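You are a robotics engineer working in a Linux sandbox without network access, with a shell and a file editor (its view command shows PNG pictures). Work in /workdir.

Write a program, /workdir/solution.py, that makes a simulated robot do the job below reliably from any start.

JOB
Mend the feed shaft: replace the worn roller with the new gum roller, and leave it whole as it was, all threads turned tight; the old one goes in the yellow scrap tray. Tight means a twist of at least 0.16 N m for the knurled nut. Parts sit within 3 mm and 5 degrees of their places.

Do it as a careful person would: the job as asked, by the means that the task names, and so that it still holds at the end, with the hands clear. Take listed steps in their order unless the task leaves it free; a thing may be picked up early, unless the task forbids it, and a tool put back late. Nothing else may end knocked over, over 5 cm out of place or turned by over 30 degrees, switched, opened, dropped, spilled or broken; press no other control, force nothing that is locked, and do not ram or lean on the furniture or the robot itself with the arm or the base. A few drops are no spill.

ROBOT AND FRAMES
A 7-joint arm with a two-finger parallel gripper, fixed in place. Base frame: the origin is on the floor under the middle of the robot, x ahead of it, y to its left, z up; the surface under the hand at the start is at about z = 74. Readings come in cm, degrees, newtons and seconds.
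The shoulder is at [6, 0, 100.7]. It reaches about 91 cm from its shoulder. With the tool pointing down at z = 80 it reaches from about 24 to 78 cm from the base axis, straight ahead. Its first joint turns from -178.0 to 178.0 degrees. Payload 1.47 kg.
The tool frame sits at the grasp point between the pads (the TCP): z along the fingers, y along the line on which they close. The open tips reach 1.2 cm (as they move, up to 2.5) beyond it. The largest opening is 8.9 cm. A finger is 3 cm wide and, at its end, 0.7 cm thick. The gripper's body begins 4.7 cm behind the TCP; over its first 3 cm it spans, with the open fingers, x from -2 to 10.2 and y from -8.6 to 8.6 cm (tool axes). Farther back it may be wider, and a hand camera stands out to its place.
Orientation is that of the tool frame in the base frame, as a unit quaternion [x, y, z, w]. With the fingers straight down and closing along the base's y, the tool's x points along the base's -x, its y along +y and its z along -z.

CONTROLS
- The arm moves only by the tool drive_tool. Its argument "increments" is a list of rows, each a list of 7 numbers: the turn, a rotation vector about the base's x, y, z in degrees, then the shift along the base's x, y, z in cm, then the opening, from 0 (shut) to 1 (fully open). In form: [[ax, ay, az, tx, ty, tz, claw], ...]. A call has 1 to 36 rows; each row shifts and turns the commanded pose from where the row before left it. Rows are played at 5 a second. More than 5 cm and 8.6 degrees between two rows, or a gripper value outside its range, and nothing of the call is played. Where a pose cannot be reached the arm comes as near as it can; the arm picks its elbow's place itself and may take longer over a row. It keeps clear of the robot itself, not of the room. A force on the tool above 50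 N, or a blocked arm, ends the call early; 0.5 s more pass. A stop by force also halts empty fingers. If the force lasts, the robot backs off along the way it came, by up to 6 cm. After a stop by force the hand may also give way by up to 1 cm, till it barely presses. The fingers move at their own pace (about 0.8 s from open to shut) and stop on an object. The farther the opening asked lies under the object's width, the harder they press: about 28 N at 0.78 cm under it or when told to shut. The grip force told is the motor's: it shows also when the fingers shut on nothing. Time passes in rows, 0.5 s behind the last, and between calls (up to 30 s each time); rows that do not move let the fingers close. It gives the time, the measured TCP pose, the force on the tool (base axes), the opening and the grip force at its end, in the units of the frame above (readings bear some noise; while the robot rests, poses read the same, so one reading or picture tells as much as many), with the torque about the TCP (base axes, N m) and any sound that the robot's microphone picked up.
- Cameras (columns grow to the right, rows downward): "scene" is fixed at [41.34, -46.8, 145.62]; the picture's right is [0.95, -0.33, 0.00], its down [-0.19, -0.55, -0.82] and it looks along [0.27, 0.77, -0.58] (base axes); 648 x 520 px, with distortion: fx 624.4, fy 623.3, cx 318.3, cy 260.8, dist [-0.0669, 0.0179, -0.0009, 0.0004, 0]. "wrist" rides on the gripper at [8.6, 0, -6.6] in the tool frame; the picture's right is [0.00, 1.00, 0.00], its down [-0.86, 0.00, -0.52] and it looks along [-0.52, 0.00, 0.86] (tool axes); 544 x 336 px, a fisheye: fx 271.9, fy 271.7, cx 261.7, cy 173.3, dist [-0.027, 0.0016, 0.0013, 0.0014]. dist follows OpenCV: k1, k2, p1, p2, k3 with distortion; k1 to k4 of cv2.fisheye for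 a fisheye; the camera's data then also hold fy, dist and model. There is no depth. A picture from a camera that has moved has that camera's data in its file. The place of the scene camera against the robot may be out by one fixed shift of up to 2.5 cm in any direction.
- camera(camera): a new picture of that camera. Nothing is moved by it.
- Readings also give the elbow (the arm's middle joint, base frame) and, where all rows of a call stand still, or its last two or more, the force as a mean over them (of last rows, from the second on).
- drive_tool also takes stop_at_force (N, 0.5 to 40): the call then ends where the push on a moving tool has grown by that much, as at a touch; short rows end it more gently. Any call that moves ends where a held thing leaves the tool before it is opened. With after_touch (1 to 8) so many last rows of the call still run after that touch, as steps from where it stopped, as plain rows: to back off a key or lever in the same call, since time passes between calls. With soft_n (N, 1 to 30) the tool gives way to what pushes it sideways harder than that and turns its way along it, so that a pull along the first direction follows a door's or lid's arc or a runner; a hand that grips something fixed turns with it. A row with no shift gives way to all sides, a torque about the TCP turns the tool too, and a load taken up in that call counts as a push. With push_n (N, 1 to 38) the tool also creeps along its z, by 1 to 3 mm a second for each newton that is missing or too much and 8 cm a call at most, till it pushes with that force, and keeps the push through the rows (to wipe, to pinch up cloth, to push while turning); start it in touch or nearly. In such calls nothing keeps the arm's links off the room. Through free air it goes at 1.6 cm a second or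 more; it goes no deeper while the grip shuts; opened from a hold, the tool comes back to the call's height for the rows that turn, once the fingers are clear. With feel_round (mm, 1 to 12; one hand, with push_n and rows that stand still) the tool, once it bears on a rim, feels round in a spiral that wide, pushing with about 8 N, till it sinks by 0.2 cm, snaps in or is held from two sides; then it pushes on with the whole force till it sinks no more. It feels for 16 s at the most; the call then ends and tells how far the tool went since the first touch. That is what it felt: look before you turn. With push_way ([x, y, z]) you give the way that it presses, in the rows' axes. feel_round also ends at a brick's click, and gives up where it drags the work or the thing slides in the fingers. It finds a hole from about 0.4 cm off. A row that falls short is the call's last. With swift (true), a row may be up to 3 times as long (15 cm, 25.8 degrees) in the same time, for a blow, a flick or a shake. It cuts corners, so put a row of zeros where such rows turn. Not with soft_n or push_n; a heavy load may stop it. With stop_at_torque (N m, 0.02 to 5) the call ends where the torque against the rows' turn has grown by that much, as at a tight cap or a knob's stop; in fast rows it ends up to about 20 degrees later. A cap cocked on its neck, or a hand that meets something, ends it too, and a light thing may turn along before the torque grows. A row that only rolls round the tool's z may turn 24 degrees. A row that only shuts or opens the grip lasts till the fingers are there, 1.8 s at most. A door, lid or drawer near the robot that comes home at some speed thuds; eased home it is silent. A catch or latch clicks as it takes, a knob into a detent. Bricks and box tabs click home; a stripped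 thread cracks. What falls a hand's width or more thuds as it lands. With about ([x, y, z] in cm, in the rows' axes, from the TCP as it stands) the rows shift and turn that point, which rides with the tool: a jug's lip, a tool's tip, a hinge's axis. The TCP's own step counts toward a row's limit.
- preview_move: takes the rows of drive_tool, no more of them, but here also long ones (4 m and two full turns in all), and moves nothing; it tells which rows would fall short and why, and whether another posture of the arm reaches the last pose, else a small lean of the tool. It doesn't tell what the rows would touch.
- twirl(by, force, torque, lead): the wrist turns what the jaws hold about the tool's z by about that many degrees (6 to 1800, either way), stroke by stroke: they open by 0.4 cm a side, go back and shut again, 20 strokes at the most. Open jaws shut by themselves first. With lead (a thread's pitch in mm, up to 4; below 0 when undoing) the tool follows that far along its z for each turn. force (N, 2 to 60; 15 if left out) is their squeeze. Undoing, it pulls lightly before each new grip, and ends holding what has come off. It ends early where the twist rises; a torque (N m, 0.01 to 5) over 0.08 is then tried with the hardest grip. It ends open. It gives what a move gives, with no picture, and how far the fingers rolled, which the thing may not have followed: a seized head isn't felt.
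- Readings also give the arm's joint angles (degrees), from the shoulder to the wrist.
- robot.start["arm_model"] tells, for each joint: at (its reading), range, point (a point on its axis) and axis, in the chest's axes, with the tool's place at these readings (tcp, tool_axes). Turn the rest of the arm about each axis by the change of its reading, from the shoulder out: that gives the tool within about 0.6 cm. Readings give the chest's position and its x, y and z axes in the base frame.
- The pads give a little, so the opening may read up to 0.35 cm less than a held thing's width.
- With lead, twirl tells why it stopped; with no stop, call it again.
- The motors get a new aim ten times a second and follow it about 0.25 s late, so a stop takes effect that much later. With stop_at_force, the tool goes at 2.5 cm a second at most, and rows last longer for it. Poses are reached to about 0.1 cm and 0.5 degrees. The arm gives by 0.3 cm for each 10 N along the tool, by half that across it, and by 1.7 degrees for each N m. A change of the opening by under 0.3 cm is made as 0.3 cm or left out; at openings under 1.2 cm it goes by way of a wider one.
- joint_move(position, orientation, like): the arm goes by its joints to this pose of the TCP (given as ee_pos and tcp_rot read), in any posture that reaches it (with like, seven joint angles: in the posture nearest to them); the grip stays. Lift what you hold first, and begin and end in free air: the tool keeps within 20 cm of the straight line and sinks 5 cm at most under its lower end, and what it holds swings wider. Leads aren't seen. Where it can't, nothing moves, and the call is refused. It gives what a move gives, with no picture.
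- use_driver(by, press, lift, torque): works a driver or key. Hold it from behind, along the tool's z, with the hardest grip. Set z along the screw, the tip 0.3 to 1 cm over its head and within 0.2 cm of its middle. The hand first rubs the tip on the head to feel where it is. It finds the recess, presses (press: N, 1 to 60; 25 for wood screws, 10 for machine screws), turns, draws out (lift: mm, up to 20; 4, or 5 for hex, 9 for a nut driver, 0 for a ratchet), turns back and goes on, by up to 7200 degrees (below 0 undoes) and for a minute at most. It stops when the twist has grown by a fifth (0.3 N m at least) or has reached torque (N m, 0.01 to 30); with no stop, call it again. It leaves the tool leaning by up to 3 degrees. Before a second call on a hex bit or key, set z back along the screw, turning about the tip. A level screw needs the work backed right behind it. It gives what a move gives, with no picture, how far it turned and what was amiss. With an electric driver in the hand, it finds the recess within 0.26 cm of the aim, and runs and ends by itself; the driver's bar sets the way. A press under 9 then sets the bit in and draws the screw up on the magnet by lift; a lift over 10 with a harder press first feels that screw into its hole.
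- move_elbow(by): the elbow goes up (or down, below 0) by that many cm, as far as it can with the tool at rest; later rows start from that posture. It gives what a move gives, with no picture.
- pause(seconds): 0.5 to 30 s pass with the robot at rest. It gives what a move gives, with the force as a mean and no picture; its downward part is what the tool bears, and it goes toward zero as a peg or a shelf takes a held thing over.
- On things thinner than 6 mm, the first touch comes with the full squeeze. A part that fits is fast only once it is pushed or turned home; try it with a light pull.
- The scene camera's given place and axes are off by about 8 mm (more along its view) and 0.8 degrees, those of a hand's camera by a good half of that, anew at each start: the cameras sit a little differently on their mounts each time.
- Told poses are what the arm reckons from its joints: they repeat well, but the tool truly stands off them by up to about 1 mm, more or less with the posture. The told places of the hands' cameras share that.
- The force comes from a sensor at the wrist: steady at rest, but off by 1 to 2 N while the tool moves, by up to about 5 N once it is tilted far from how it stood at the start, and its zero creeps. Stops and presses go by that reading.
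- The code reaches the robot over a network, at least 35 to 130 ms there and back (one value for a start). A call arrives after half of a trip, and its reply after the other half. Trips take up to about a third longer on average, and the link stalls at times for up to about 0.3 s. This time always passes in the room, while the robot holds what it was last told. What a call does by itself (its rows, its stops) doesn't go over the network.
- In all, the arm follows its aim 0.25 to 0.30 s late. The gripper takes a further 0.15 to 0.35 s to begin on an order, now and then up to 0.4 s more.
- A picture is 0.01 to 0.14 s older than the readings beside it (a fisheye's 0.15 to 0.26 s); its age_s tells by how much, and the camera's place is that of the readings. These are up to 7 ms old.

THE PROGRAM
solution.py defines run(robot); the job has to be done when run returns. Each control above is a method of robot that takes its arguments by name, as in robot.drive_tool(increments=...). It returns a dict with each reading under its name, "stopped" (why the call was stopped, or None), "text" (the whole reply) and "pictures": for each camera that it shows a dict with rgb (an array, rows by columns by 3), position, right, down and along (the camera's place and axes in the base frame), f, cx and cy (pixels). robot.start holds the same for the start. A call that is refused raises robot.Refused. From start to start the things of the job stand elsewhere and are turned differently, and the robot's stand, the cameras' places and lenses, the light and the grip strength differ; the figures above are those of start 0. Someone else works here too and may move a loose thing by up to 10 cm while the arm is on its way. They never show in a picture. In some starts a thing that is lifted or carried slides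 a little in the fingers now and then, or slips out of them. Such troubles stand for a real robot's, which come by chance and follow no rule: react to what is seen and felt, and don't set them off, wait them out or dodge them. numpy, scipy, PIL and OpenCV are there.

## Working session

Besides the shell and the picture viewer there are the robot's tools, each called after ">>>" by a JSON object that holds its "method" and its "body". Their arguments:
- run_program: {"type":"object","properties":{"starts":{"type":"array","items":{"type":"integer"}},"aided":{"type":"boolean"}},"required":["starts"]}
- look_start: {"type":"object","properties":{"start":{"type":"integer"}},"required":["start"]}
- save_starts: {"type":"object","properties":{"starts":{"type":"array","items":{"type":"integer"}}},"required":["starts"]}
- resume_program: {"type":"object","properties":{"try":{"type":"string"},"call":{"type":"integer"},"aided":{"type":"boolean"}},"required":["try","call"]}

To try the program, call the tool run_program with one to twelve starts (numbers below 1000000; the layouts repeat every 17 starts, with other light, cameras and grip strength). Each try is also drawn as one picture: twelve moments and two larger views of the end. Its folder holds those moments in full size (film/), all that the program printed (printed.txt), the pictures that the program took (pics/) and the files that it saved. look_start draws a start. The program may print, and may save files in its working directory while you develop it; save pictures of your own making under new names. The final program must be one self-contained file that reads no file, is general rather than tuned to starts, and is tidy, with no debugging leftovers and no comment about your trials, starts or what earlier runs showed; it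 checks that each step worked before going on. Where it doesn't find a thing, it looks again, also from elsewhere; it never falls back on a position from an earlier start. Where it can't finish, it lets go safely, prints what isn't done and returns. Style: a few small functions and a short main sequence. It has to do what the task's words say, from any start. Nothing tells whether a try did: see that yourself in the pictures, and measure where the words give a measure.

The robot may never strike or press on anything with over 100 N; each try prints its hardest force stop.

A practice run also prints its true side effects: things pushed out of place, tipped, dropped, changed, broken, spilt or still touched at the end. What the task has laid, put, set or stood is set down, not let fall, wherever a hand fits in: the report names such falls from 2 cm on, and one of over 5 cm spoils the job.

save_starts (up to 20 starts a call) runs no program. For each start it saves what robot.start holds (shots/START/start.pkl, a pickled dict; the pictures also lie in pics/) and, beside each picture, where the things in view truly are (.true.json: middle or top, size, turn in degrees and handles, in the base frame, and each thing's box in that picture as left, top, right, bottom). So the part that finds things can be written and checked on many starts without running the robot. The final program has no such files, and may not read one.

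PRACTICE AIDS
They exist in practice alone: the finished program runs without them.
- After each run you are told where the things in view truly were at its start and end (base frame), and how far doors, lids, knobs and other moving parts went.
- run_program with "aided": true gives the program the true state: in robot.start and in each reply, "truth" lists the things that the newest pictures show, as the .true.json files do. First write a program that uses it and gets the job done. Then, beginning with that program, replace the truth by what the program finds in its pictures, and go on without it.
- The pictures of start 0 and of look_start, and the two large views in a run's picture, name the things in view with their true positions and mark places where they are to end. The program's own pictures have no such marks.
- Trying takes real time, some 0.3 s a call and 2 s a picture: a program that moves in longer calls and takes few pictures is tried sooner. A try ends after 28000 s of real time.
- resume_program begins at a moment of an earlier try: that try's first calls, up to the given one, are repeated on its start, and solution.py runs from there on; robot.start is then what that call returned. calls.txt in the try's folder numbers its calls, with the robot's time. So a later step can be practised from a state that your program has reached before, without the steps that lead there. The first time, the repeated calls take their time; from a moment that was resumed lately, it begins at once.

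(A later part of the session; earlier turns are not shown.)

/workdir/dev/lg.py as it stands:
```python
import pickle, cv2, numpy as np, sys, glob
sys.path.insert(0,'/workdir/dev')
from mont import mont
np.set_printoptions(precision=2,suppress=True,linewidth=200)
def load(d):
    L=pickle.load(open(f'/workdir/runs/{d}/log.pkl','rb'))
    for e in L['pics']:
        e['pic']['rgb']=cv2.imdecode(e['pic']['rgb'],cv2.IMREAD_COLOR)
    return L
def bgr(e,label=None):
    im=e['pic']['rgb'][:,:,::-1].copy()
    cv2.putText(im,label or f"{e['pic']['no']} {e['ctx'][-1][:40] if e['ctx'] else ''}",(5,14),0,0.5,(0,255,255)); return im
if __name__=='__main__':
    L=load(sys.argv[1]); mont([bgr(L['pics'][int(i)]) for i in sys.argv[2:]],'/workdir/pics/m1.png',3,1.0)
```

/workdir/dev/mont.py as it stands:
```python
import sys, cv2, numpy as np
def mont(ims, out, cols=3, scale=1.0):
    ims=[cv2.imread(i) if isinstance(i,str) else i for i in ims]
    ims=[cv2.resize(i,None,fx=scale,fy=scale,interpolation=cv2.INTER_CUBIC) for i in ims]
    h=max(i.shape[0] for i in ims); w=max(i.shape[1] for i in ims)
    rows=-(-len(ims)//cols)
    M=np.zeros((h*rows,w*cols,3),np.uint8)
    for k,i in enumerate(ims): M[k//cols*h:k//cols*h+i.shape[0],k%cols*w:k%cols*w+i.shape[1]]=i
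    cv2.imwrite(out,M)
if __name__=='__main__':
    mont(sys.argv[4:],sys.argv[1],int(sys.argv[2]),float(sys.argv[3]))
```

>>> {"method": "run_program", "body": {"starts": [1,3,8,9,12,14], "aided": true}}

```text
start 1: the program ran to its end; ended at 481 s after 168 calls; force stops 0; side effects: none; picture: runs/011_start1/film.png
truly, at the start (base frame, cm): shaft bearing middle [61.0, 0.0, 78.5], turned -90.0 degrees; brass spacer middle [61.0, 0.0, 79.9], turned -90.0 degrees; gum roller middle [69.4, 10.5, 75.4], turned -114.0 degrees; grooved pulley middle [61.0, 0.0, 84.4], turned -90.0 degrees; gum roller middle [61.0, 0.0, 86.7], turned -90.0 degrees; shaft bearing middle [61.0, 0.0, 88.6], turned -90.0 degrees; timing pulley middle [61.0, 0.0, 90.2], turned -90.0 degrees; knurled nut middle [61.0, 0.0, 92.0], turned -90.0 degrees; worn roller middle [61.0, 0.0, 82.1], turned -90.0 degrees; yellow scrap tray top [62.0, 26.0, 74.4], turned -90.0 degrees
truly, at the end (base frame, cm): shaft bearing middle [61.0, 0.0, 78.5], turned -92.0 degrees; brass spacer middle [61.0, 0.0, 79.9], turned -91.0 degrees; gum roller middle [63.9, 5.4, 76.4], turned 148.0 degrees; grooved pulley middle [64.1, -12.0, 74.9], turned -102.0 degrees; gum roller middle [46.1, -10.5, 75.4], turned -104.0 degrees; shaft bearing middle [55.1, -12.1, 74.5], turned -103.0 degrees; timing pulley middle [50.6, 3.0, 75.0], turned -86.0 degrees; knurled nut middle [50.4, -4.6, 74.7], turned 74.0 degrees; worn roller middle [63.1, 29.3, 75.8], turned -64.0 degrees; yellow scrap tray top [62.1, 26.0, 74.4], turned -90.0 degrees; scrap tray middle [62.1, 26.0, 75.7], turned -90.0 degrees; leaflet middle [86.5, 6.8, 87.3], turned -89.0 degrees
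the arm cannot reach a pose; trying again
the arm cannot reach a pose; trying again
Stopped: the arm cannot reach a pose. Not done: thread_on new roller; thread_on grooved pulley; thread_on gum roller; thread_on bearing; thread_on timing pulley; screw_on knurled nut

start 3: the program ran to its end; ended at 784 s after 264 calls; force stops 0; side effects: none; picture: runs/011_start3/film.png
truly, at the start (base frame, cm): shaft bearing middle [43.1, -50.2, 78.5], turned -135.0 degrees; brass spacer middle [43.1, -50.2, 79.9], turned -135.0 degrees; gum roller middle [31.1, -42.4, 75.4], turned 149.0 degrees; grooved pulley middle [43.1, -50.2, 84.4], turned -135.0 degrees; gum roller middle [43.1, -50.2, 86.7], turned -135.0 degrees; shaft bearing middle [43.1, -50.2, 88.6], turned -135.0 degrees; timing pulley middle [43.1, -50.2, 90.2], turned -135.0 degrees; knurled nut middle [43.1, -50.2, 92.0], turned -135.0 degrees; worn roller middle [43.1, -50.2, 82.1], turned -135.0 degrees; yellow scrap tray top [62.2, -32.5, 74.4], turned -135.0 degrees
truly, at the end (base frame, cm): shaft bearing middle [43.2, -50.2, 78.5], turned -135.0 degrees; brass spacer middle [43.2, -50.2, 79.9], turned -135.0 degrees; gum roller middle [43.1, -50.2, 82.1], turned 156.0 degrees; grooved pulley middle [43.1, -50.2, 84.4], turned -135.0 degrees; gum roller middle [43.1, -50.2, 86.7], turned -134.0 degrees; shaft bearing middle [43.2, -50.2, 88.6], turned -134.0 degrees; timing pulley middle [43.1, -50.2, 90.2], turned -135.0 degrees; knurled nut middle [43.1, -50.2, 92.0], turned 45.0 degrees; worn roller middle [64.6, -32.1, 75.8], turned -112.0 degrees; yellow scrap tray top [62.3, -32.6, 74.4], turned -135.0 degrees; scrap tray middle [62.3, -32.6, 75.7], turned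 -135.0 degrees; leaflet middle [49.0, -73.3, 87.3], turned -142.0 degrees
Done: the roller is replaced and the nut is tight.

start 8: the program ran to its end; ended at 775 s after 268 calls; force stops 0; side effects: none; picture: runs/011_start8/film.png
truly, at the start (base frame, cm): shaft bearing middle [71.0, 0.0, 78.5], turned -90.0 degrees; brass spacer middle [71.0, 0.0, 79.9], turned -90.0 degrees; gum roller middle [81.1, -5.7, 75.4], turned -70.0 degrees; grooved pulley middle [71.0, 0.0, 84.4], turned -90.0 degrees; gum roller middle [71.0, 0.0, 86.7], turned -90.0 degrees; shaft bearing middle [71.0, 0.0, 88.6], turned -90.0 degrees; timing pulley middle [71.0, 0.0, 90.2], turned -90.0 degrees; knurled nut middle [71.0, 0.0, 92.0], turned -90.0 degrees; worn roller middle [71.0, 0.0, 82.1], turned -90.0 degrees; yellow scrap tray top [72.0, 26.0, 74.4], turned -90.0 degrees
truly, at the end (base frame, cm): shaft bearing middle [71.0, 0.0, 78.5], turned -93.0 degrees; brass spacer middle [71.0, 0.0, 79.9], turned -93.0 degrees; gum roller middle [71.0, 0.0, 82.1], turned -66.0 degrees; grooved pulley middle [71.0, 0.0, 84.4], turned -93.0 degrees; gum roller middle [71.0, 0.0, 86.7], turned -92.0 degrees; shaft bearing middle [71.0, 0.0, 88.6], turned -91.0 degrees; timing pulley middle [71.0, 0.0, 90.2], turned -92.0 degrees; knurled nut middle [71.0, 0.0, 92.0], turned 82.0 degrees; worn roller middle [73.3, 28.1, 75.8], turned -70.0 degrees; yellow scrap tray top [72.0, 26.0, 74.4], turned -90.0 degrees; scrap tray middle [72.0, 26.0, 75.7], turned -90.0 degrees; leaflet middle [97.7, -2.6, 87.3], turned -85.0 degrees
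Done: the roller is replaced and the nut is tight.

start 9: the program ran to its end; ended at 755 s after 252 calls; force stops 0; side effects: none; picture: runs/011_start9/film.png
truly, at the start (base frame, cm): shaft bearing middle [43.2, -43.1, 78.5], turned -135.0 degrees; brass spacer middle [43.2, -43.1, 79.9], turned -135.0 degrees; gum roller middle [30.8, -38.5, 75.4], turned -90.0 degrees; grooved pulley middle [43.2, -43.1, 84.4], turned -135.0 degrees; gum roller middle [43.2, -43.1, 86.7], turned -135.0 degrees; shaft bearing middle [43.2, -43.1, 88.6], turned -135.0 degrees; timing pulley middle [43.2, -43.1, 90.2], turned -135.0 degrees; knurled nut middle [43.2, -43.1, 92.0], turned -135.0 degrees; worn roller middle [43.2, -43.1, 82.1], turned -135.0 degrees; yellow scrap tray top [62.2, -25.4, 74.4], turned -135.0 degrees
truly, at the end (base frame, cm): shaft bearing middle [43.2, -43.1, 78.5], turned -136.0 degrees; brass spacer middle [43.2, -43.1, 79.9], turned -136.0 degrees; gum roller middle [43.1, -43.1, 82.1], turned -82.0 degrees; grooved pulley middle [43.1, -43.1, 84.4], turned -135.0 degrees; gum roller middle [43.2, -43.1, 86.7], turned -135.0 degrees; shaft bearing middle [43.1, -43.1, 88.6], turned -134.0 degrees; timing pulley middle [43.1, -43.1, 90.2], turned -135.0 degrees; knurled nut middle [43.2, -43.1, 92.0], turned 48.0 degrees; worn roller middle [65.6, -24.2, 75.8], turned -109.0 degrees; yellow scrap tray top [62.3, -25.4, 74.4], turned -135.0 degrees; scrap tray middle [62.3, -25.4, 75.7], turned -135.0 degrees; leaflet middle [55.2, -67.5, 87.3], turned -148.0 degrees
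Done: the roller is replaced and the nut is tight.

start 12: the program ran to its end; ended at 759 s after 253 calls; force stops 0; side effects: none; picture: runs/011_start12/film.png
truly, at the start (base frame, cm): shaft bearing middle [60.8, 39.6, 78.5], turned -45.0 degrees; brass spacer middle [60.8, 39.6, 79.9], turned -45.0 degrees; gum roller middle [52.4, 26.0, 75.4], turned 166.0 degrees; grooved pulley middle [60.8, 39.6, 84.4], turned -45.0 degrees; gum roller middle [60.8, 39.6, 86.7], turned -45.0 degrees; shaft bearing middle [60.8, 39.6, 88.6], turned -45.0 degrees; timing pulley middle [60.8, 39.6, 90.2], turned -45.0 degrees; knurled nut middle [60.8, 39.6, 92.0], turned -45.0 degrees; worn roller middle [60.8, 39.6, 82.1], turned -45.0 degrees; yellow scrap tray top [43.1, 58.7, 74.4], turned -45.0 degrees
truly, at the end (base frame, cm): shaft bearing middle [60.8, 39.6, 78.5], turned -45.0 degrees; brass spacer middle [60.8, 39.6, 79.9], turned -45.0 degrees; gum roller middle [60.8, 39.6, 82.1], turned 173.0 degrees; grooved pulley middle [60.8, 39.6, 84.4], turned -44.0 degrees; gum roller middle [60.8, 39.6, 86.7], turned -45.0 degrees; shaft bearing middle [60.8, 39.6, 88.6], turned -44.0 degrees; timing pulley middle [60.8, 39.6, 90.2], turned -45.0 degrees; knurled nut middle [60.8, 39.6, 92.0], turned 134.0 degrees; worn roller middle [42.3, 62.2, 75.8], turned -21.0 degrees; yellow scrap tray top [43.1, 58.7, 74.4], turned -45.0 degrees; scrap tray middle [43.1, 58.7, 75.7], turned -45.0 degrees; leaflet middle [81.7, 48.8, 87.3], turned -57.0 degrees
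Done: the roller is replaced and the nut is tight.

start 14: the program ran to its end; ended at 789 s after 277 calls; force stops 0; side effects: none; picture: runs/011_start14/film.png
truly, at the start (base frame, cm): shaft bearing middle [61.0, 5.0, 78.5], turned -90.0 degrees; brass spacer middle [61.0, 5.0, 79.9], turned -90.0 degrees; gum roller middle [53.9, -8.9, 75.4], turned -28.0 degrees; grooved pulley middle [61.0, 5.0, 84.4], turned -90.0 degrees; gum roller middle [61.0, 5.0, 86.7], turned -90.0 degrees; shaft bearing middle [61.0, 5.0, 88.6], turned -90.0 degrees; timing pulley middle [61.0, 5.0, 90.2], turned -90.0 degrees; knurled nut middle [61.0, 5.0, 92.0], turned -90.0 degrees; worn roller middle [61.0, 5.0, 82.1], turned -90.0 degrees; yellow scrap tray top [62.0, 31.0, 74.4], turned -90.0 degrees
truly, at the end (base frame, cm): shaft bearing middle [61.0, 5.0, 78.5], turned -90.0 degrees; brass spacer middle [61.0, 5.0, 79.9], turned -90.0 degrees; gum roller middle [61.0, 5.0, 82.1], turned -12.0 degrees; grooved pulley middle [61.0, 5.0, 84.4], turned -91.0 degrees; gum roller middle [61.0, 5.0, 86.7], turned -91.0 degrees; shaft bearing middle [61.0, 5.0, 88.6], turned -91.0 degrees; timing pulley middle [61.0, 5.0, 90.2], turned -95.0 degrees; knurled nut middle [61.0, 5.0, 92.0], turned 84.0 degrees; worn roller middle [63.0, 33.7, 75.8], turned -66.0 degrees; yellow scrap tray top [62.1, 31.0, 74.4], turned -90.0 degrees; scrap tray middle [62.1, 31.0, 75.7], turned -90.0 degrees; leaflet middle [89.1, 0.5, 87.3], turned -91.0 degrees
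Done: the roller is replaced and the nut is tight.
```

```bash
cd /workdir; awk '/bring worn/{p=1} p' runs/011_start1/log.txt | cut -c1-230 | sed "s/'stop_at_force'/saf/; s/out of reach, approached as far as the arm can/OOR/" | head -120
```

```text
> bring worn roller scrap
>> fetch worn roller
>>> take_off worn roller
#98 t358.0 drive 3r [0.0,0.0,12.61]  foot[63.96,-12.01,94.6] lean-0.0,34.7 F[0.5,1.8,-0.4] w4.64 q[-8,10,-13,112,44,44,99]  
#99 t359.5 drive 4r [-3.18,11.42,0.03]  foot[61.05,-0.1,94.63] lean-0.2,35.3 F[0.5,1.8,-0.4] w4.64 q[-2,1,-7,122,44,43,96]  
>>>> grasp worn roller 45 35
#100 t360.7 drive 1r [0.0,0.0,0.0]  foot[61.06,-0.13,94.63] lean-0.2,35.3 F[0.44,1.81,-0.46] w6.16 q[-2,2,-7,122,44,43,96]  
#101 t361.8 drive 2r [-0.01,0.05,-0.03]  foot[61.05,-0.14,94.55] lean-0.0,34.9 F[0.4,1.8,-0.5] w6.16 q[-2,2,-7,122,43,43,97]  
#102 t368.0 drive 28r [0.0,0.0,-13.85] {saf: 6} foot[61.05,-0.07,80.8] lean0.1,35.0 F[0.3,2.0,-0.4] w6.16 q[-3,16,-4,125,64,31,74]  
#103 t369.1 drive 2r [-0.03,-0.01,-0.1]  foot[61.06,-0.07,80.73] lean0.0,34.9 F[0.4,2.0,-0.2] w6.16 q[-3,16,-4,125,64,31,74]  
#104 t371.3 drive 2r [0.0,0.0,0.0]  foot[61.01,0.02,80.76] lean0.2,35.0 F[-0.65,3.18,0.16] w4.6 q[-3,16,-3,125,64,31,74]  
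#105 t377.6 drive 28r [0.0,0.0,13.9] {saf: 15} foot[61.07,-0.2,94.69] lean0.1,35.0 F[0.3,1.8,-0.9] w4.6 q[-2,2,-7,122,43,43,97]  
>> scrap worn roller
#106 t379.5 drive 6r [-0.79,20.74,-0.09]  foot[59.96,20.83,94.6] lean-0.1,35.2 F[-0.1,2.3,-0.5] w4.6 q[9,6,4,116,42,43,98]  
#107 camera pic13 [([59.9, 20.9, 96.0], 0)]
  = find_tray pic13 [62.02, 26.42, 74.4] 25 -> [63.02, 27.67, 74.4] (0.0s)
#108 t380.7 drive 2r [1.06,1.19,-0.0]  foot[60.99,21.96,94.57] lean0.1,34.7 F[-0.1,2.1,-0.4] w4.6 q[10,9,4,113,41,43,100]  
#109 camera pic14 [([61.0, 22.0, 96.0], 0)]
  = find_tray pic14 [63.02, 27.67, 74.4] 25 -> [62.77, 28.42, 74.4] (0.0s)
#110 t382.1 drive 3r [2.13,7.16,0.03]  foot[63.01,29.19,94.63] lean0.0,35.0 F[-0.2,2.4,-0.3] w4.6 q[14,18,6,102,38,44,104]  
#111 t383.5 drive 4r [0.03,-0.02,-12.63]  foot[63.09,29.18,81.94] lean-0.0,35.2 F[-0.1,2.4,-0.2] w4.6 q[12,29,10,107,47,31,90]  
>>> set_down worn roller [63.04, 29.17, 74.4] 45 35
#112 t384.6 drive 2r [-0.05,-0.0,-2.94]  foot[63.06,29.17,79.0] lean-0.0,35.2 F[-0.1,2.4,-0.2] w4.6 q[12,32,12,106,50,28,86]  
#113 t389.7 drive 23r [0.0,0.0,-5.6] {saf: 3} foot[63.1,29.22,74.4] lean-0.0,35.2 F[0.2,2.4,0.5] w4.6 q[10,38,14,105,53,24,81] stopped in row 22: the force on the tool changed by as much as was asked; the commanded pos
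#114 t390.7 drive 1r [0.0,0.0,0.0]  foot[63.1,29.21,74.39] lean-0.0,35.2 F[0.06,2.37,0.2] w5.56 q[10,38,14,105,53,24,81]  
#115 t392.0 drive 2r [0.0,0.0,7.61]  foot[63.05,29.14,82.01] lean-0.0,35.2 F[0.0,2.3,0.2] w5.56 q[12,28,10,107,47,31,90]  
> bring new roller thread_on
>> fetch new roller
>>> home_in new roller
  = choose_grip new roller -> ((35,0.30,1.00),325) (0.1s)
>>>> sight new roller 10 325 35 [0.87, 0.0, 3.14]
#116 t393.4 drive 3r [0.0,0.0,12.59]  foot[63.06,29.18,94.58] lean0.1,34.9 F[0.1,2.4,0.1] w5.56 q[14,18,6,102,38,44,104]  
#117 t396.4 drive 36r [4.81,-15.1,-0.03]  foot[63.08,24.79,94.63] lean-0.1,35.0 F[-0.4,1.5,1.5] w5.56 q[8,64,13,22,20,112,66]  {'OOR': 'row 11 (row 11: the arm is stretched; short by 0.4 
#118 t397.2 drive 6r [0.67,-2.1,-0.0]  foot[63.01,24.73,94.54] lean-0.0,35.0 F[-0.7,1.6,1.6] w5.56 q[8,64,13,20,20,113,65]  {'OOR': 'row 1 (row 1: the arm is stretched; short by 0.4 cm an
#119 t398.3 move_  {'by': 30} foot[62.99,24.73,94.57] lean-0.0,35.0 F[-0.7,1.6,1.5] w5.56 q[8,62,13,25,20,111,65]  {'OOR': 'row 1'}
#120 t399.1 drive 32r [4.39,-12.92,0.03]  foot[62.91,24.68,94.49] lean-0.2,34.9 F[-0.7,1.7,1.2] w5.56 q[8,63,13,23,20,112,64]  {'OOR': 'row 1 (row 1: the arm is stretched; short by 0.4 cm
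#121 t400.4 move_  {'by': 30} foot[62.9,24.69,94.52] lean-0.2,34.9 F[-0.7,1.6,1.4] w5.56 q[8,63,13,23,20,112,64]  {'OOR': 'row 1'}
#122 t401.2 drive 32r [4.48,-12.89,0.08]  foot[62.78,24.66,94.55] lean-0.3,35.0 F[-0.5,1.7,1.3] w5.56 q[7,62,14,25,19,111,64]  {'OOR': 'row 1 (row 1: the arm is stretched; short by 0.4 cm
#123 t402.3 move_  {'by': 30} foot[62.79,24.64,94.52] lean-0.3,35.0 F[-0.6,1.7,1.4] w5.56 q[7,62,14,25,19,111,64]  {'OOR': 'row 1'}
#124 t403.1 drive 32r [4.59,-12.84,0.08]  foot[62.78,24.62,94.46] lean-0.3,34.9 F[-0.8,1.4,1.8] w5.56 q[8,63,14,24,18,112,64]  {'OOR': 'row 1 (row 1: the arm is stretched; short by 0.4 cm
#125 t404.3 move_  {'by': 30} foot[62.76,24.6,94.43] lean-0.3,34.9 F[-0.7,1.6,1.4] w5.56 q[8,63,14,23,18,112,64]  {'OOR': 'row 1'}
!! sight Trouble('the arm cannot reach a pose')
!! home_in Trouble('the arm cannot reach a pose')
!! fetch Trouble('the arm cannot reach a pose')
>> put_aside new roller
#126 t405.6 drive 3r [0.0,0.0,0.0]  foot[62.76,24.6,94.44] lean-0.3,34.9 F[-0.72,1.6,1.39] w5.56 q[8,63,14,23,18,112,64]  
#127 t406.6 drive 1r [0.0,0.0,0.0]  foot[62.76,24.6,94.44] lean-0.3,34.9 F[-0.73,1.63,1.39] w6.16 q[8,63,14,23,18,112,64]  
#128 t410.8 drive 17r [-2.52,-23.93,-0.39]  foot[60.96,-0.21,94.7] lean0.1,-0.1 F[0.5,0.1,0.0] w6.16 q[17,16,-19,97,6,68,131]  
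>>> level_on_shaft new roller
#129 camera pic15 [([69.4, 10.5, 75.4], 0), ([46.1, -10.5, 75.4], 0)]
  = find_level pic15 new roller [61.02, -0.08, 92.9] 80.10 93.20 -> (90.40,0.15) (1.2s)
>>> search_part new roller
>>>> overview [61.02, -0.08, 92.9] 10 11
#130 t417.8 drive 25r [-9.93,11.14,10.78]  foot[51.13,10.91,107.98] lean0.1,-30.4 F[0.6,0.8,-0.9] w6.16 q[36,-26,-19,134,-14,42,10]  
#131 camera pic16 [([69.4, 10.5, 75.4], 0), ([46.1, -10.5, 75.4], 0)]
  = overview  -> pic16 (0.0s)
  = spot_part pic16 new roller [61.02, -0.08, 92.9] 45 -> ([69.12, 10.57, 74.0],0.44) (0.6s)
>>>> overview [61.02, -0.08, 92.9] 10 -11
#132 t420.4 drive 6r [-0.12,-21.98,0.02]  foot[51.07,-11.19,108.0] lean-0.1,-29.9 F[0.8,0.0,-0.8] w6.16 q[18,-28,-28,133,-21,44,16]  
#133 camera pic17 [([69.4, 10.5, 75.4], 0), ([46.1, -10.5, 75.4], 0)]
  = overview  -> pic17 (0.0s)
  = spot_part pic17 new roller [61.02, -0.08, 92.9] 45 -> ([69.27, 10.42, 74.0],0.43) (0.5s)
>> fetch new roller
>>> home_in new roller
  = choose_grip new roller -> ((35,0.30,1.00),325) (0.1s)
>>>> sight new roller 10 325 35 [0.87, 0.0, 3.14]
#134 t427.6 drive 29r [17.08,22.23,-10.33]  foot[69.13,10.5,94.56] lean-0.3,35.1 F[0.9,-0.6,-0.6] w6.16 q[48,18,-36,108,-23,32,-122]  
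#135 t428.9 drive 3r [-0.0,0.06,-7.76]  foot[69.08,10.57,86.78] lean0.4,35.0 F[0.9,-0.4,-0.7] w6.16 q[46,25,-36,113,-24,21,-117]  
#136 camera pic18 [([69.4, 10.5, 75.4], 0), ([46.1, -10.5, 75.4], 0)]
  = spot_part pic18 new roller [69.12, 10.57, 74.0] 12 -> ([69.32, 10.47, 74.0],0.50) (0.1s)
  = sight  -> [69.3, 10.49, 74.0] (0.2s)
>>>> sight new roller 5 325 35
#137 t430.4 drive 3r [0.23,-0.06,-4.98]  foot[69.32,10.46,81.8] lean-0.3,35.1 F[1.0,-0.6,-0.9] w6.16 q[46,32,-36,113,-22,15,-116]  
#138 camera pic19 [([69.4, 10.5, 75.4], 0), ([46.1, -10.5, 75.4], 0)]
  = spot_part pic19 new roller [69.3, 10.49, 74.0] 12 -> ([69.3, 10.49, 74.0],0.47) (0.1s)
  = sight  -> [69.25, 10.49, 74.0] (0.2s)
  = home_in  -> ((35,0.30,1.00),325) (0.4s)
>>> grasp new roller 325 35
#139 t431.6 drive 1r [0.0,0.0,0.0]  foot[69.32,10.47,81.83] lean-0.1,35.1 F[0.92,-0.53,-0.81] w6.16 q[46,32,-36,113,-22,15,-116]  
#140 t432.6 drive 2r [-0.04,0.01,-3.83]  foot[69.3,10.58,77.97] lean-0.1,35.1 F[0.9,-0.4,-0.8] w6.16 q[45,37,-36,113,-23,11,-113]  
#141 t434.9 drive 8r [0.0,0.0,-3.97] {saf: 6} foot[69.3,10.51,74.03] lean-0.3,35.0 F[1.0,-0.3,-1.0] w6.16 q[45,43,-35,112,-23,6,-110]  
#142 t436.0 drive 2r [-0.03,-0.03,-0.03]  foot[69.3,10.52,73.95] lean0.1,34.7 F[0.9,-0.5,-0.8] w6.16 q[44,42,-34,112,-22,6,-110]  
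#143 t438.2 drive 2r [0.0,0.0,0.0]  foot[69.3,10.53,73.96] lean0.1,34.7 F[0.87,-0.42,-0.82] w4.6 q[44,42,-34,112,-22,6,-110]  
#144 t439.4 drive 2r [0.0,0.0,6.0]  foot[69.23,10.5,79.99] lean0.3,34.8 F[0.9,-0.6,-1.4] w4.6 q[45,34,-36,114,-22,12,-115]  
>> thread_on new roller
>>> find_bore new roller
#145 t440.9 drive 4r [0.0,0.0,14.61]  foot[69.24,10.54,94.57] lean0.3,34.8 F[1.0,-0.3,-1.4] w4.6 q[46,17,-34,108,-23,32,-122]  
#146 t444.6 drive 36r [-6.44,-9.47,0.02]  foot[65.21,6.37,94.52] lean-0.2,34.9 F[0.2,-1.9,0.0] w4.6 q[25,65,-38,22,4,117,-62]  {'OOR': 'row 15 (row 15: the arm is stretched; short by 0.3 
#147 t445.4 drive 10r [-1.61,-2.37,0.0]  foot[65.04,6.29,94.54] lean-0.1,34.8 F[0.0,-1.8,0.3] w4.6 q[24,66,-38,20,5,118,-61]  {'OOR': 'row 1 (row 1: the arm is stretched; short by 0.2 cm 
#148 t446.5 move_  {'by': 30} foot[65.05,6.28,94.54] lean-0.1,34.8 F[0.1,-1.6,0.2] w4.6 q[26,64,-38,24,4,116,-61]  {'OOR': 'row 1'}
#149 t447.4 drive 32r [-5.33,-8.04,0.05]  foot[64.93,6.27,94.52] lean-0.1,34.8 F[0.1,-1.6,0.2] w4.6 q[26,64,-38,24,4,116,-60]  {'OOR': 'row 1 (row 1: the arm is stretched; short by 0.2 cm
#150 t448.4 move_  {'by': 30} foot[64.93,6.26,94.52] lean-0.1,34.8 F[0.0,-1.6,0.2] w4.6 q[26,64,-38,24,4,116,-60]  {'OOR': 'row 1'}
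#151 t449.3 drive 32r [-5.23,-8.01,0.07]  foot[64.82,6.24,94.37] lean-0.1,34.8 F[-0.1,-1.6,0.5] w4.6 q[26,64,-38,24,4,116,-60]  {'OOR': 'row 1 (row 1: the arm is stretched; short by 0.2 c
#152 t450.2 move_  {'by': 30} foot[64.79,6.2,94.44] lean-0.1,34.8 F[-0.1,-1.6,0.3] w4.6 q[26,64,-38,24,4,116,-60]  {'OOR': 'row 1'}
#153 t451.1 drive 32r [-5.1,-7.94,0.15]  foot[64.64,6.13,94.41] lean-0.1,34.9 F[-0.1,-1.7,0.4] w4.6 q[26,64,-38,25,5,117,-59]  {'OOR': 'row 1 (row 1: the arm is stretched; short by 0.2 cm
#154 t452.1 move_  {'by': 30} foot[64.65,6.13,94.41] lean-0.1,34.8 F[0.0,-1.6,0.3] w4.6 q[26,64,-38,25,5,116,-59]  {'OOR': 'row 1'}
!! find_bore Trouble('the arm cannot reach a pose')
!! thread_on Trouble('the arm cannot reach a pose')
>> put_aside new roller
#155 t453.3 drive 3r [0.0,0.0,0.0]  foot[64.65,6.13,94.4] lean-0.1,34.8 F[-0.09,-1.65,0.31] w4.6 q[26,64,-38,25,5,116,-59]  
>>> park new roller (35,0.30,1.00)
  = free_spot new roller (35,0.30,1.00) -> [53.52, -19.58, 74.0] (0.1s)
#156 t454.3 drive 35r [-12.69,-27.01,0.19]  foot[64.41,5.93,94.39] lean-0.0,34.8 F[0.1,-1.7,0.3] w4.6 q[24,66,-38,20,5,119,-58]  {'OOR': 'row 1 (row 1: the arm is stretched; short by 0.6 
#157 t455.5 move_  {'by': 30} foot[64.42,5.91,94.39] lean-0.0,34.8 F[0.0,-1.6,0.3] w4.6 q[25,64,-37,24,4,117,-58]  {'OOR': 'row 1'}
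#158 t456.4 drive 35r [-12.48,-26.77,0.2]  foot[64.25,5.75,94.38] lean0.0,34.7 F[-0.1,-1.6,0.4] w4.6 q[25,64,-37,24,4,118,-57]  {'OOR': 'row 1 (row 1: the arm is stretched; short by 0.6 c
#159 t457.4 move_  {'by': 30} foot[64.25,5.74,94.37] lean0.0,34.7 F[-0.1,-1.7,0.4] w4.6 q[25,64,-37,24,4,118,-57]  {'OOR': 'row 1'}
#160 t458.2 drive 35r [-12.33,-26.59,0.22]  foot[64.07,5.57,94.23] lean-0.0,34.7 F[0.1,-1.5,0.4] w4.6 q[24,64,-37,24,5,118,-56]  {'OOR': 'row 1 (row 1: the arm is stretched; short by 0.6 
#161 t459.2 move_  {'by': 30} foot[64.07,5.58,94.24] lean-0.0,34.7 F[0.1,-1.5,0.4] w4.6 q[24,64,-37,24,5,118,-56]  {'OOR': 'row 1'}
#162 t460.1 drive 35r [-12.17,-26.42,0.35]  foot[63.89,5.43,94.21] lean-0.0,34.7 F[-0.1,-1.4,0.4] w4.6 q[24,64,-37,25,5,118,-55]  {'OOR': 'row 1 (row 1: the arm is stretched; short by 0.6
#163 t461.1 move_  {'by': 30} foot[63.89,5.44,94.22] lean-0.0,34.7 F[-0.1,-1.4,0.4] w4.6 q[24,64,-37,25,5,118,-55]  {'OOR': 'row 1'}
!! park Trouble('the arm cannot reach a pose')
!! put_aside Trouble('the arm cannot reach a pose')
!! bring Trouble('the arm cannot reach a pose')
> withdraw 
#164 t468.9 drive 36r [0.0,0.0,-10.76] {saf: 4} foot[63.82,5.36,83.41] lean-0.0,34.7 F[0.0,-1.5,0.5] w4.6 q[30,57,-30,55,0,96,-49]  
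#165 t475.7 drive 35r [0.0,0.0,-10.46] {saf: 4} foot[63.84,5.49,75.01] lean0.1,34.7 F[-0.1,-1.6,1.5] w4.6 q[31,63,-30,59,2,87,-47] stopped in row 30: the force on the tool changed by as much as was asked; the commanded
#166 t476.9 drive 1r [0.0,0.0,0.0]  foot[63.84,5.49,75.0] lean0.1,34.7 F[-0.04,-1.5,1.06] w5.56 q[31,63,-30,59,2,87,-47]  
#167 t478.9 drive 5r [0.0,0.0,19.6]  foot[63.77,5.38,94.54] lean0.2,34.5 F[0.0,-1.6,0.8] w5.56 q[21,66,-30,18,0,122,-54]  
#168 t480.8 drive 3r [-11.93,-1.28,6.0]  foot[51.85,4.14,100.59] lean0.2,34.5 F[0.0,-1.6,1.0] w5.56 q[45,23,-36,82,-12,103,-47]  
```

View /workdir/runs/011_start1/film.png

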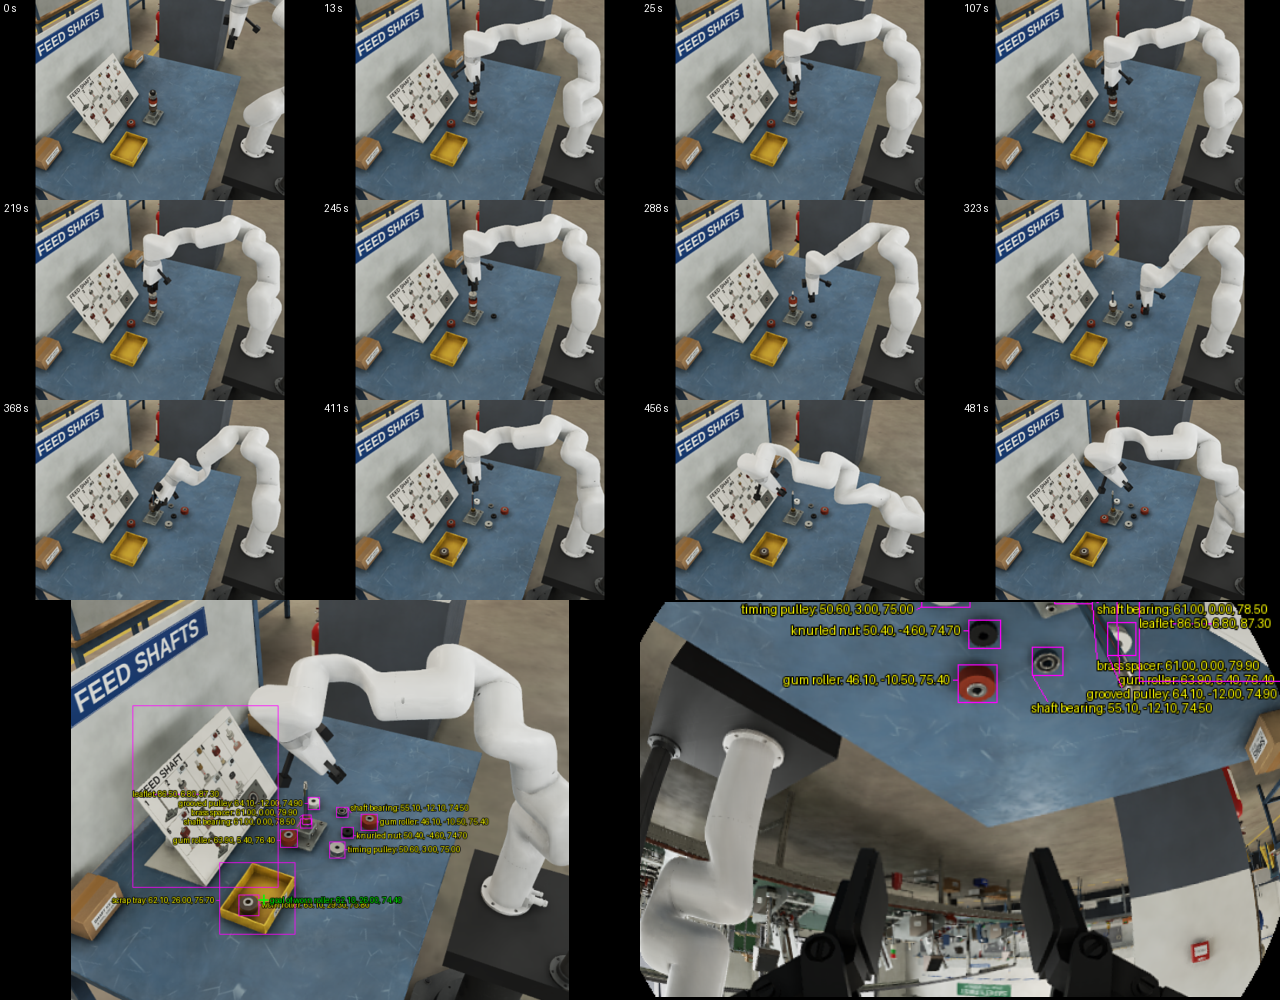

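```bash
cd /workdir; python3 - <<'E'
import sys; sys.path.insert(0,'/workdir/dev')
from lg import *
ims=[]
for s in (1,3,8,9,12,14):
    P=load(f'011_start{s}')['pics']
    ims+=[bgr(e) for e in P if e['ctx'][-1].startswith('scrap')][:1]
P=load('011_start3')['pics']
ims+=[bgr(e) for e in P if e['ctx'][-1].startswith(('level_on','screw_on'))][:6]
mont(ims,'/workdir/pics/m1.png',3,1.0)
E
cat > dev/short.sh <<'E'
sed -E "s/'stop_at_force'/saf/; s/out of reach, approached as far as the arm can/OOR/; s/stopped in row ([0-9]+): the force on the tool changed.*/STOP\1/; s/ drive / /; s/\[0.0,0.0,([-0-9.]+)\]/dz\1/; s/ \([0-9.]+s\)//; s/'soft_n': 1.5,/soft /; s/ +$//" | cut -c1-${1:-170}
E
awk '/bring new/{p=1} p' runs/011_start14/log.txt | grep -v "^>>\|spot_part" | sh dev/short.sh | sed -E 's/ q\[[^]]*\]//' | awk '/find_bore|^> bring|=|saf/' | head -90
```

```text
> bring new roller thread_on
  = choose_grip new roller -> ((35,0.30,1.00),45)
  = sight  -> [53.82, -9.03, 74.0]
  = sight  -> [53.82, -9.03, 74.0]
  = home_in  -> ((35,0.30,1.00),45)
#125 t397.4 8r dz-3.98 {saf: 6} foot[53.81,-9.08,74.0] lean0.1,35.0 F[-0.2,-0.5,0.0] w6.16
#134 t412.0 21r dz-2.08 {saf: 5} foot[61.02,4.95,92.68] lean-0.3,34.8 F[-0.5,-0.4,-0.8] w4.56 STOP17
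#140 t420.0 12r dz-1.2 {saf: 5} foot[60.94,4.79,91.97] lean0.1,35.4 F[-0.2,-0.5,-0.6] w4.56
#141 t422.1 36r dz-8.83 {soft saf: 10} foot[60.92,4.86,90.86] lean0.1,35.7 F[-0.9,0.1,-0.1] w4.56 STOP8
#142 t430.0 36r dz-8.92 {soft saf: 14} foot[60.91,4.9,81.88] lean0.1,35.7 F[-0.2,-0.1,-0.8] w4.56
#143 t432.0 7r dz-1.73 {soft saf: 14} foot[60.92,4.92,80.69] lean-0.1,36.0 F[-5.2,-0.1,10.0] w4.56
  = find_level pic16 new roller [61.04, 4.94, 92.9] 80.10 93.20 -> (80.50,0.35)
  = level_on_shaft  -> 80.50
> bring grooved pulley thread_on
  = choose_grip grooved pulley -> ((35,1.00,0.50),45)
  = sight  -> [62.5, -16.14, 74.0]
  = sight  -> [62.47, -16.12, 74.0]
  = home_in  -> ((35,1.00,0.50),45)
#156 t448.0 8r dz-3.99 {saf: 6} foot[62.48,-16.17,74.0] lean-0.0,34.8 F[-0.2,-0.3,0.0] w5.28
#165 t462.7 21r dz-2.02 {saf: 5} foot[61.0,4.96,92.74] lean0.1,35.5 F[-0.9,-0.4,-0.1] w3.68 STOP16
#168 t468.0 14r dz-1.37 {saf: 5} foot[60.96,4.78,91.87] lean0.0,35.0 F[0.0,-0.4,-0.3] w3.68
#169 t470.0 36r dz-8.87 {soft saf: 10} foot[60.89,4.92,90.82] lean0.3,35.2 F[-0.4,0.1,-0.6] w3.68 STOP8
#170 t477.1 32r dz-7.82 {soft saf: 14} foot[60.84,4.89,83.51] lean0.0,35.5 F[-2.9,-0.1,4.7] w3.68
  = find_level pic19 grooved pulley [61.04, 4.94, 92.9] 82.90 93.20 -> (83.50,0.30)
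  = level_on_shaft  -> 83.50
> bring gum roller thread_on
  = choose_grip gum roller -> ((0,0,1.00),45)
  = sight  -> [62.61, -7.24, 74.0]
  = sight  -> [62.59, -7.19, 74.0]
  = home_in  -> ((0,0,1.00),45)
#182 t491.1 8r dz-3.93 {saf: 6} foot[62.61,-7.21,74.0] lean0.3,0.3 F[0.0,-0.1,0.1] w6.24
  = find_level pic22 gum roller [60.97, 4.95, 94.59] 93.39 95.09 -> (94.59,0.43)
#190 t504.1 20r dz-1.93 {saf: 5} foot[61.08,4.93,91.86] lean0.2,-0.1 F[0.1,-0.1,-0.3] w4.56
#191 t506.2 29r dz-7.06 {soft saf: 10} foot[61.05,4.93,90.91] lean0.0,-0.1 F[-1.1,-0.2,0.4] w4.56 STOP8
#192 t507.8 25r dz-6.11 {soft saf: 14} foot[60.98,4.94,90.79] lean0.2,-0.2 F[-1.4,-0.1,-0.8] w4.56 STOP5
#193 t513.2 24r dz-5.99 {soft saf: 18} foot[60.99,4.95,85.29] lean0.0,0.0 F[-3.9,-0.4,6.7] w4.56
  = find_level pic23 gum roller [61.04, 4.94, 92.9] 84.70 93.20 -> (85.10,0.37)
  = level_on_shaft  -> 85.10
> bring bearing thread_on
  = choose_grip bearing -> ((0,0,0.20),45)
  = sight  -> [43.15, 0.27, 74.0]
  = sight  -> [43.1, 0.34, 74.0]
  = home_in  -> ((0,0,0.20),45)
#205 t528.4 9r dz-4.0 {saf: 6} foot[43.18,0.27,74.05] lean0.2,0.1 F[0.1,-0.2,0.3] w4.76
  = find_level pic26 bearing [61.17, 4.98, 94.54] 93.34 95.04 -> (94.54,0.49)
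#216 t544.6 21r dz-2.01 {saf: 5} foot[61.09,4.99,91.77] lean0.1,0.3 F[0.0,-0.1,-0.3] w3.16
#217 t548.6 17r dz-4.17 {soft saf: 10} foot[60.96,4.93,88.06] lean0.0,0.5 F[-3.8,-0.8,8.2] w3.16
  = find_level pic27 bearing [61.04, 4.94, 92.9] 87.50 93.20 -> (88.00,0.39)
  = level_on_shaft  -> 88.00
> bring timing pulley thread_on
  = choose_grip timing pulley -> ((0,0,0.20),45)
  = sight  -> [50.65, 9.26, 74.0]
  = sight  -> [50.57, 9.33, 74.0]
  = home_in  -> ((0,0,0.20),45)
#229 t562.2 8r dz-3.95 {saf: 6} foot[50.68,9.32,74.01] lean0.0,0.0 F[-0.1,-0.2,0.2] w5.84
  = find_level pic30 timing pulley [61.11, 4.88, 94.62] 93.42 95.12 -> (94.62,0.50)
#240 t578.5 21r dz-2.06 {saf: 5} foot[61.08,4.93,91.86] lean0.3,0.1 F[0.0,-0.2,-0.6] w4.12
#241 t580.6 13r dz-3.16 {soft saf: 10} foot[60.93,4.99,90.79] lean0.4,0.2 F[-0.4,0.2,-0.6] w4.12 STOP8
#242 t583.1 9r dz-2.09 {soft saf: 14} foot[60.96,5.0,89.2] lean0.2,0.2 F[-3.1,0.1,6.6] w4.12
  = find_level pic31 timing pulley [61.04, 4.94, 92.9] 88.60 93.20 -> (89.10,0.34)
  = level_on_shaft  -> 89.10
> bring knurled nut screw_on
  = choose_grip knurled nut -> ((0,0,0.20),45)
  = sight  -> [50.44, 1.78, 74.0]
  = sight  -> [50.46, 1.81, 74.0]
  = home_in  -> ((0,0,0.20),45)
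#254 t596.4 9r dz-4.02 {saf: 6} foot[50.44,1.79,73.94] lean0.1,0.0 F[0.0,-0.3,0.1] w4.84
  = find_level pic34 knurled nut [61.09, 5.01, 94.55] 93.35 95.05 -> (94.55,0.44)
#262 t608.5 21r dz-2.04 {saf: 5} foot[61.0,4.95,92.78] lean0.2,0.4 F[-0.3,-0.1,0.3] w3.16 STOP16
#268 t616.5 14r dz-1.35 {saf: 5} foot[60.93,4.93,92.21] lean0.2,-0.1 F[0.1,0.5,-0.1] w3.16 STOP13
  = find_level pic35 knurled nut [61.04, 4.94, 92.9] 90.70 93.20 -> (91.70,0.39)
  = find_level pic36 knurled nut [61.04, 4.94, 92.9] 90.70 93.20 -> (91.30,0.30)
  = find_level pic37 knurled nut [61.04, 4.94, 92.9] 90.70 93.20 -> (91.20,0.30)
```

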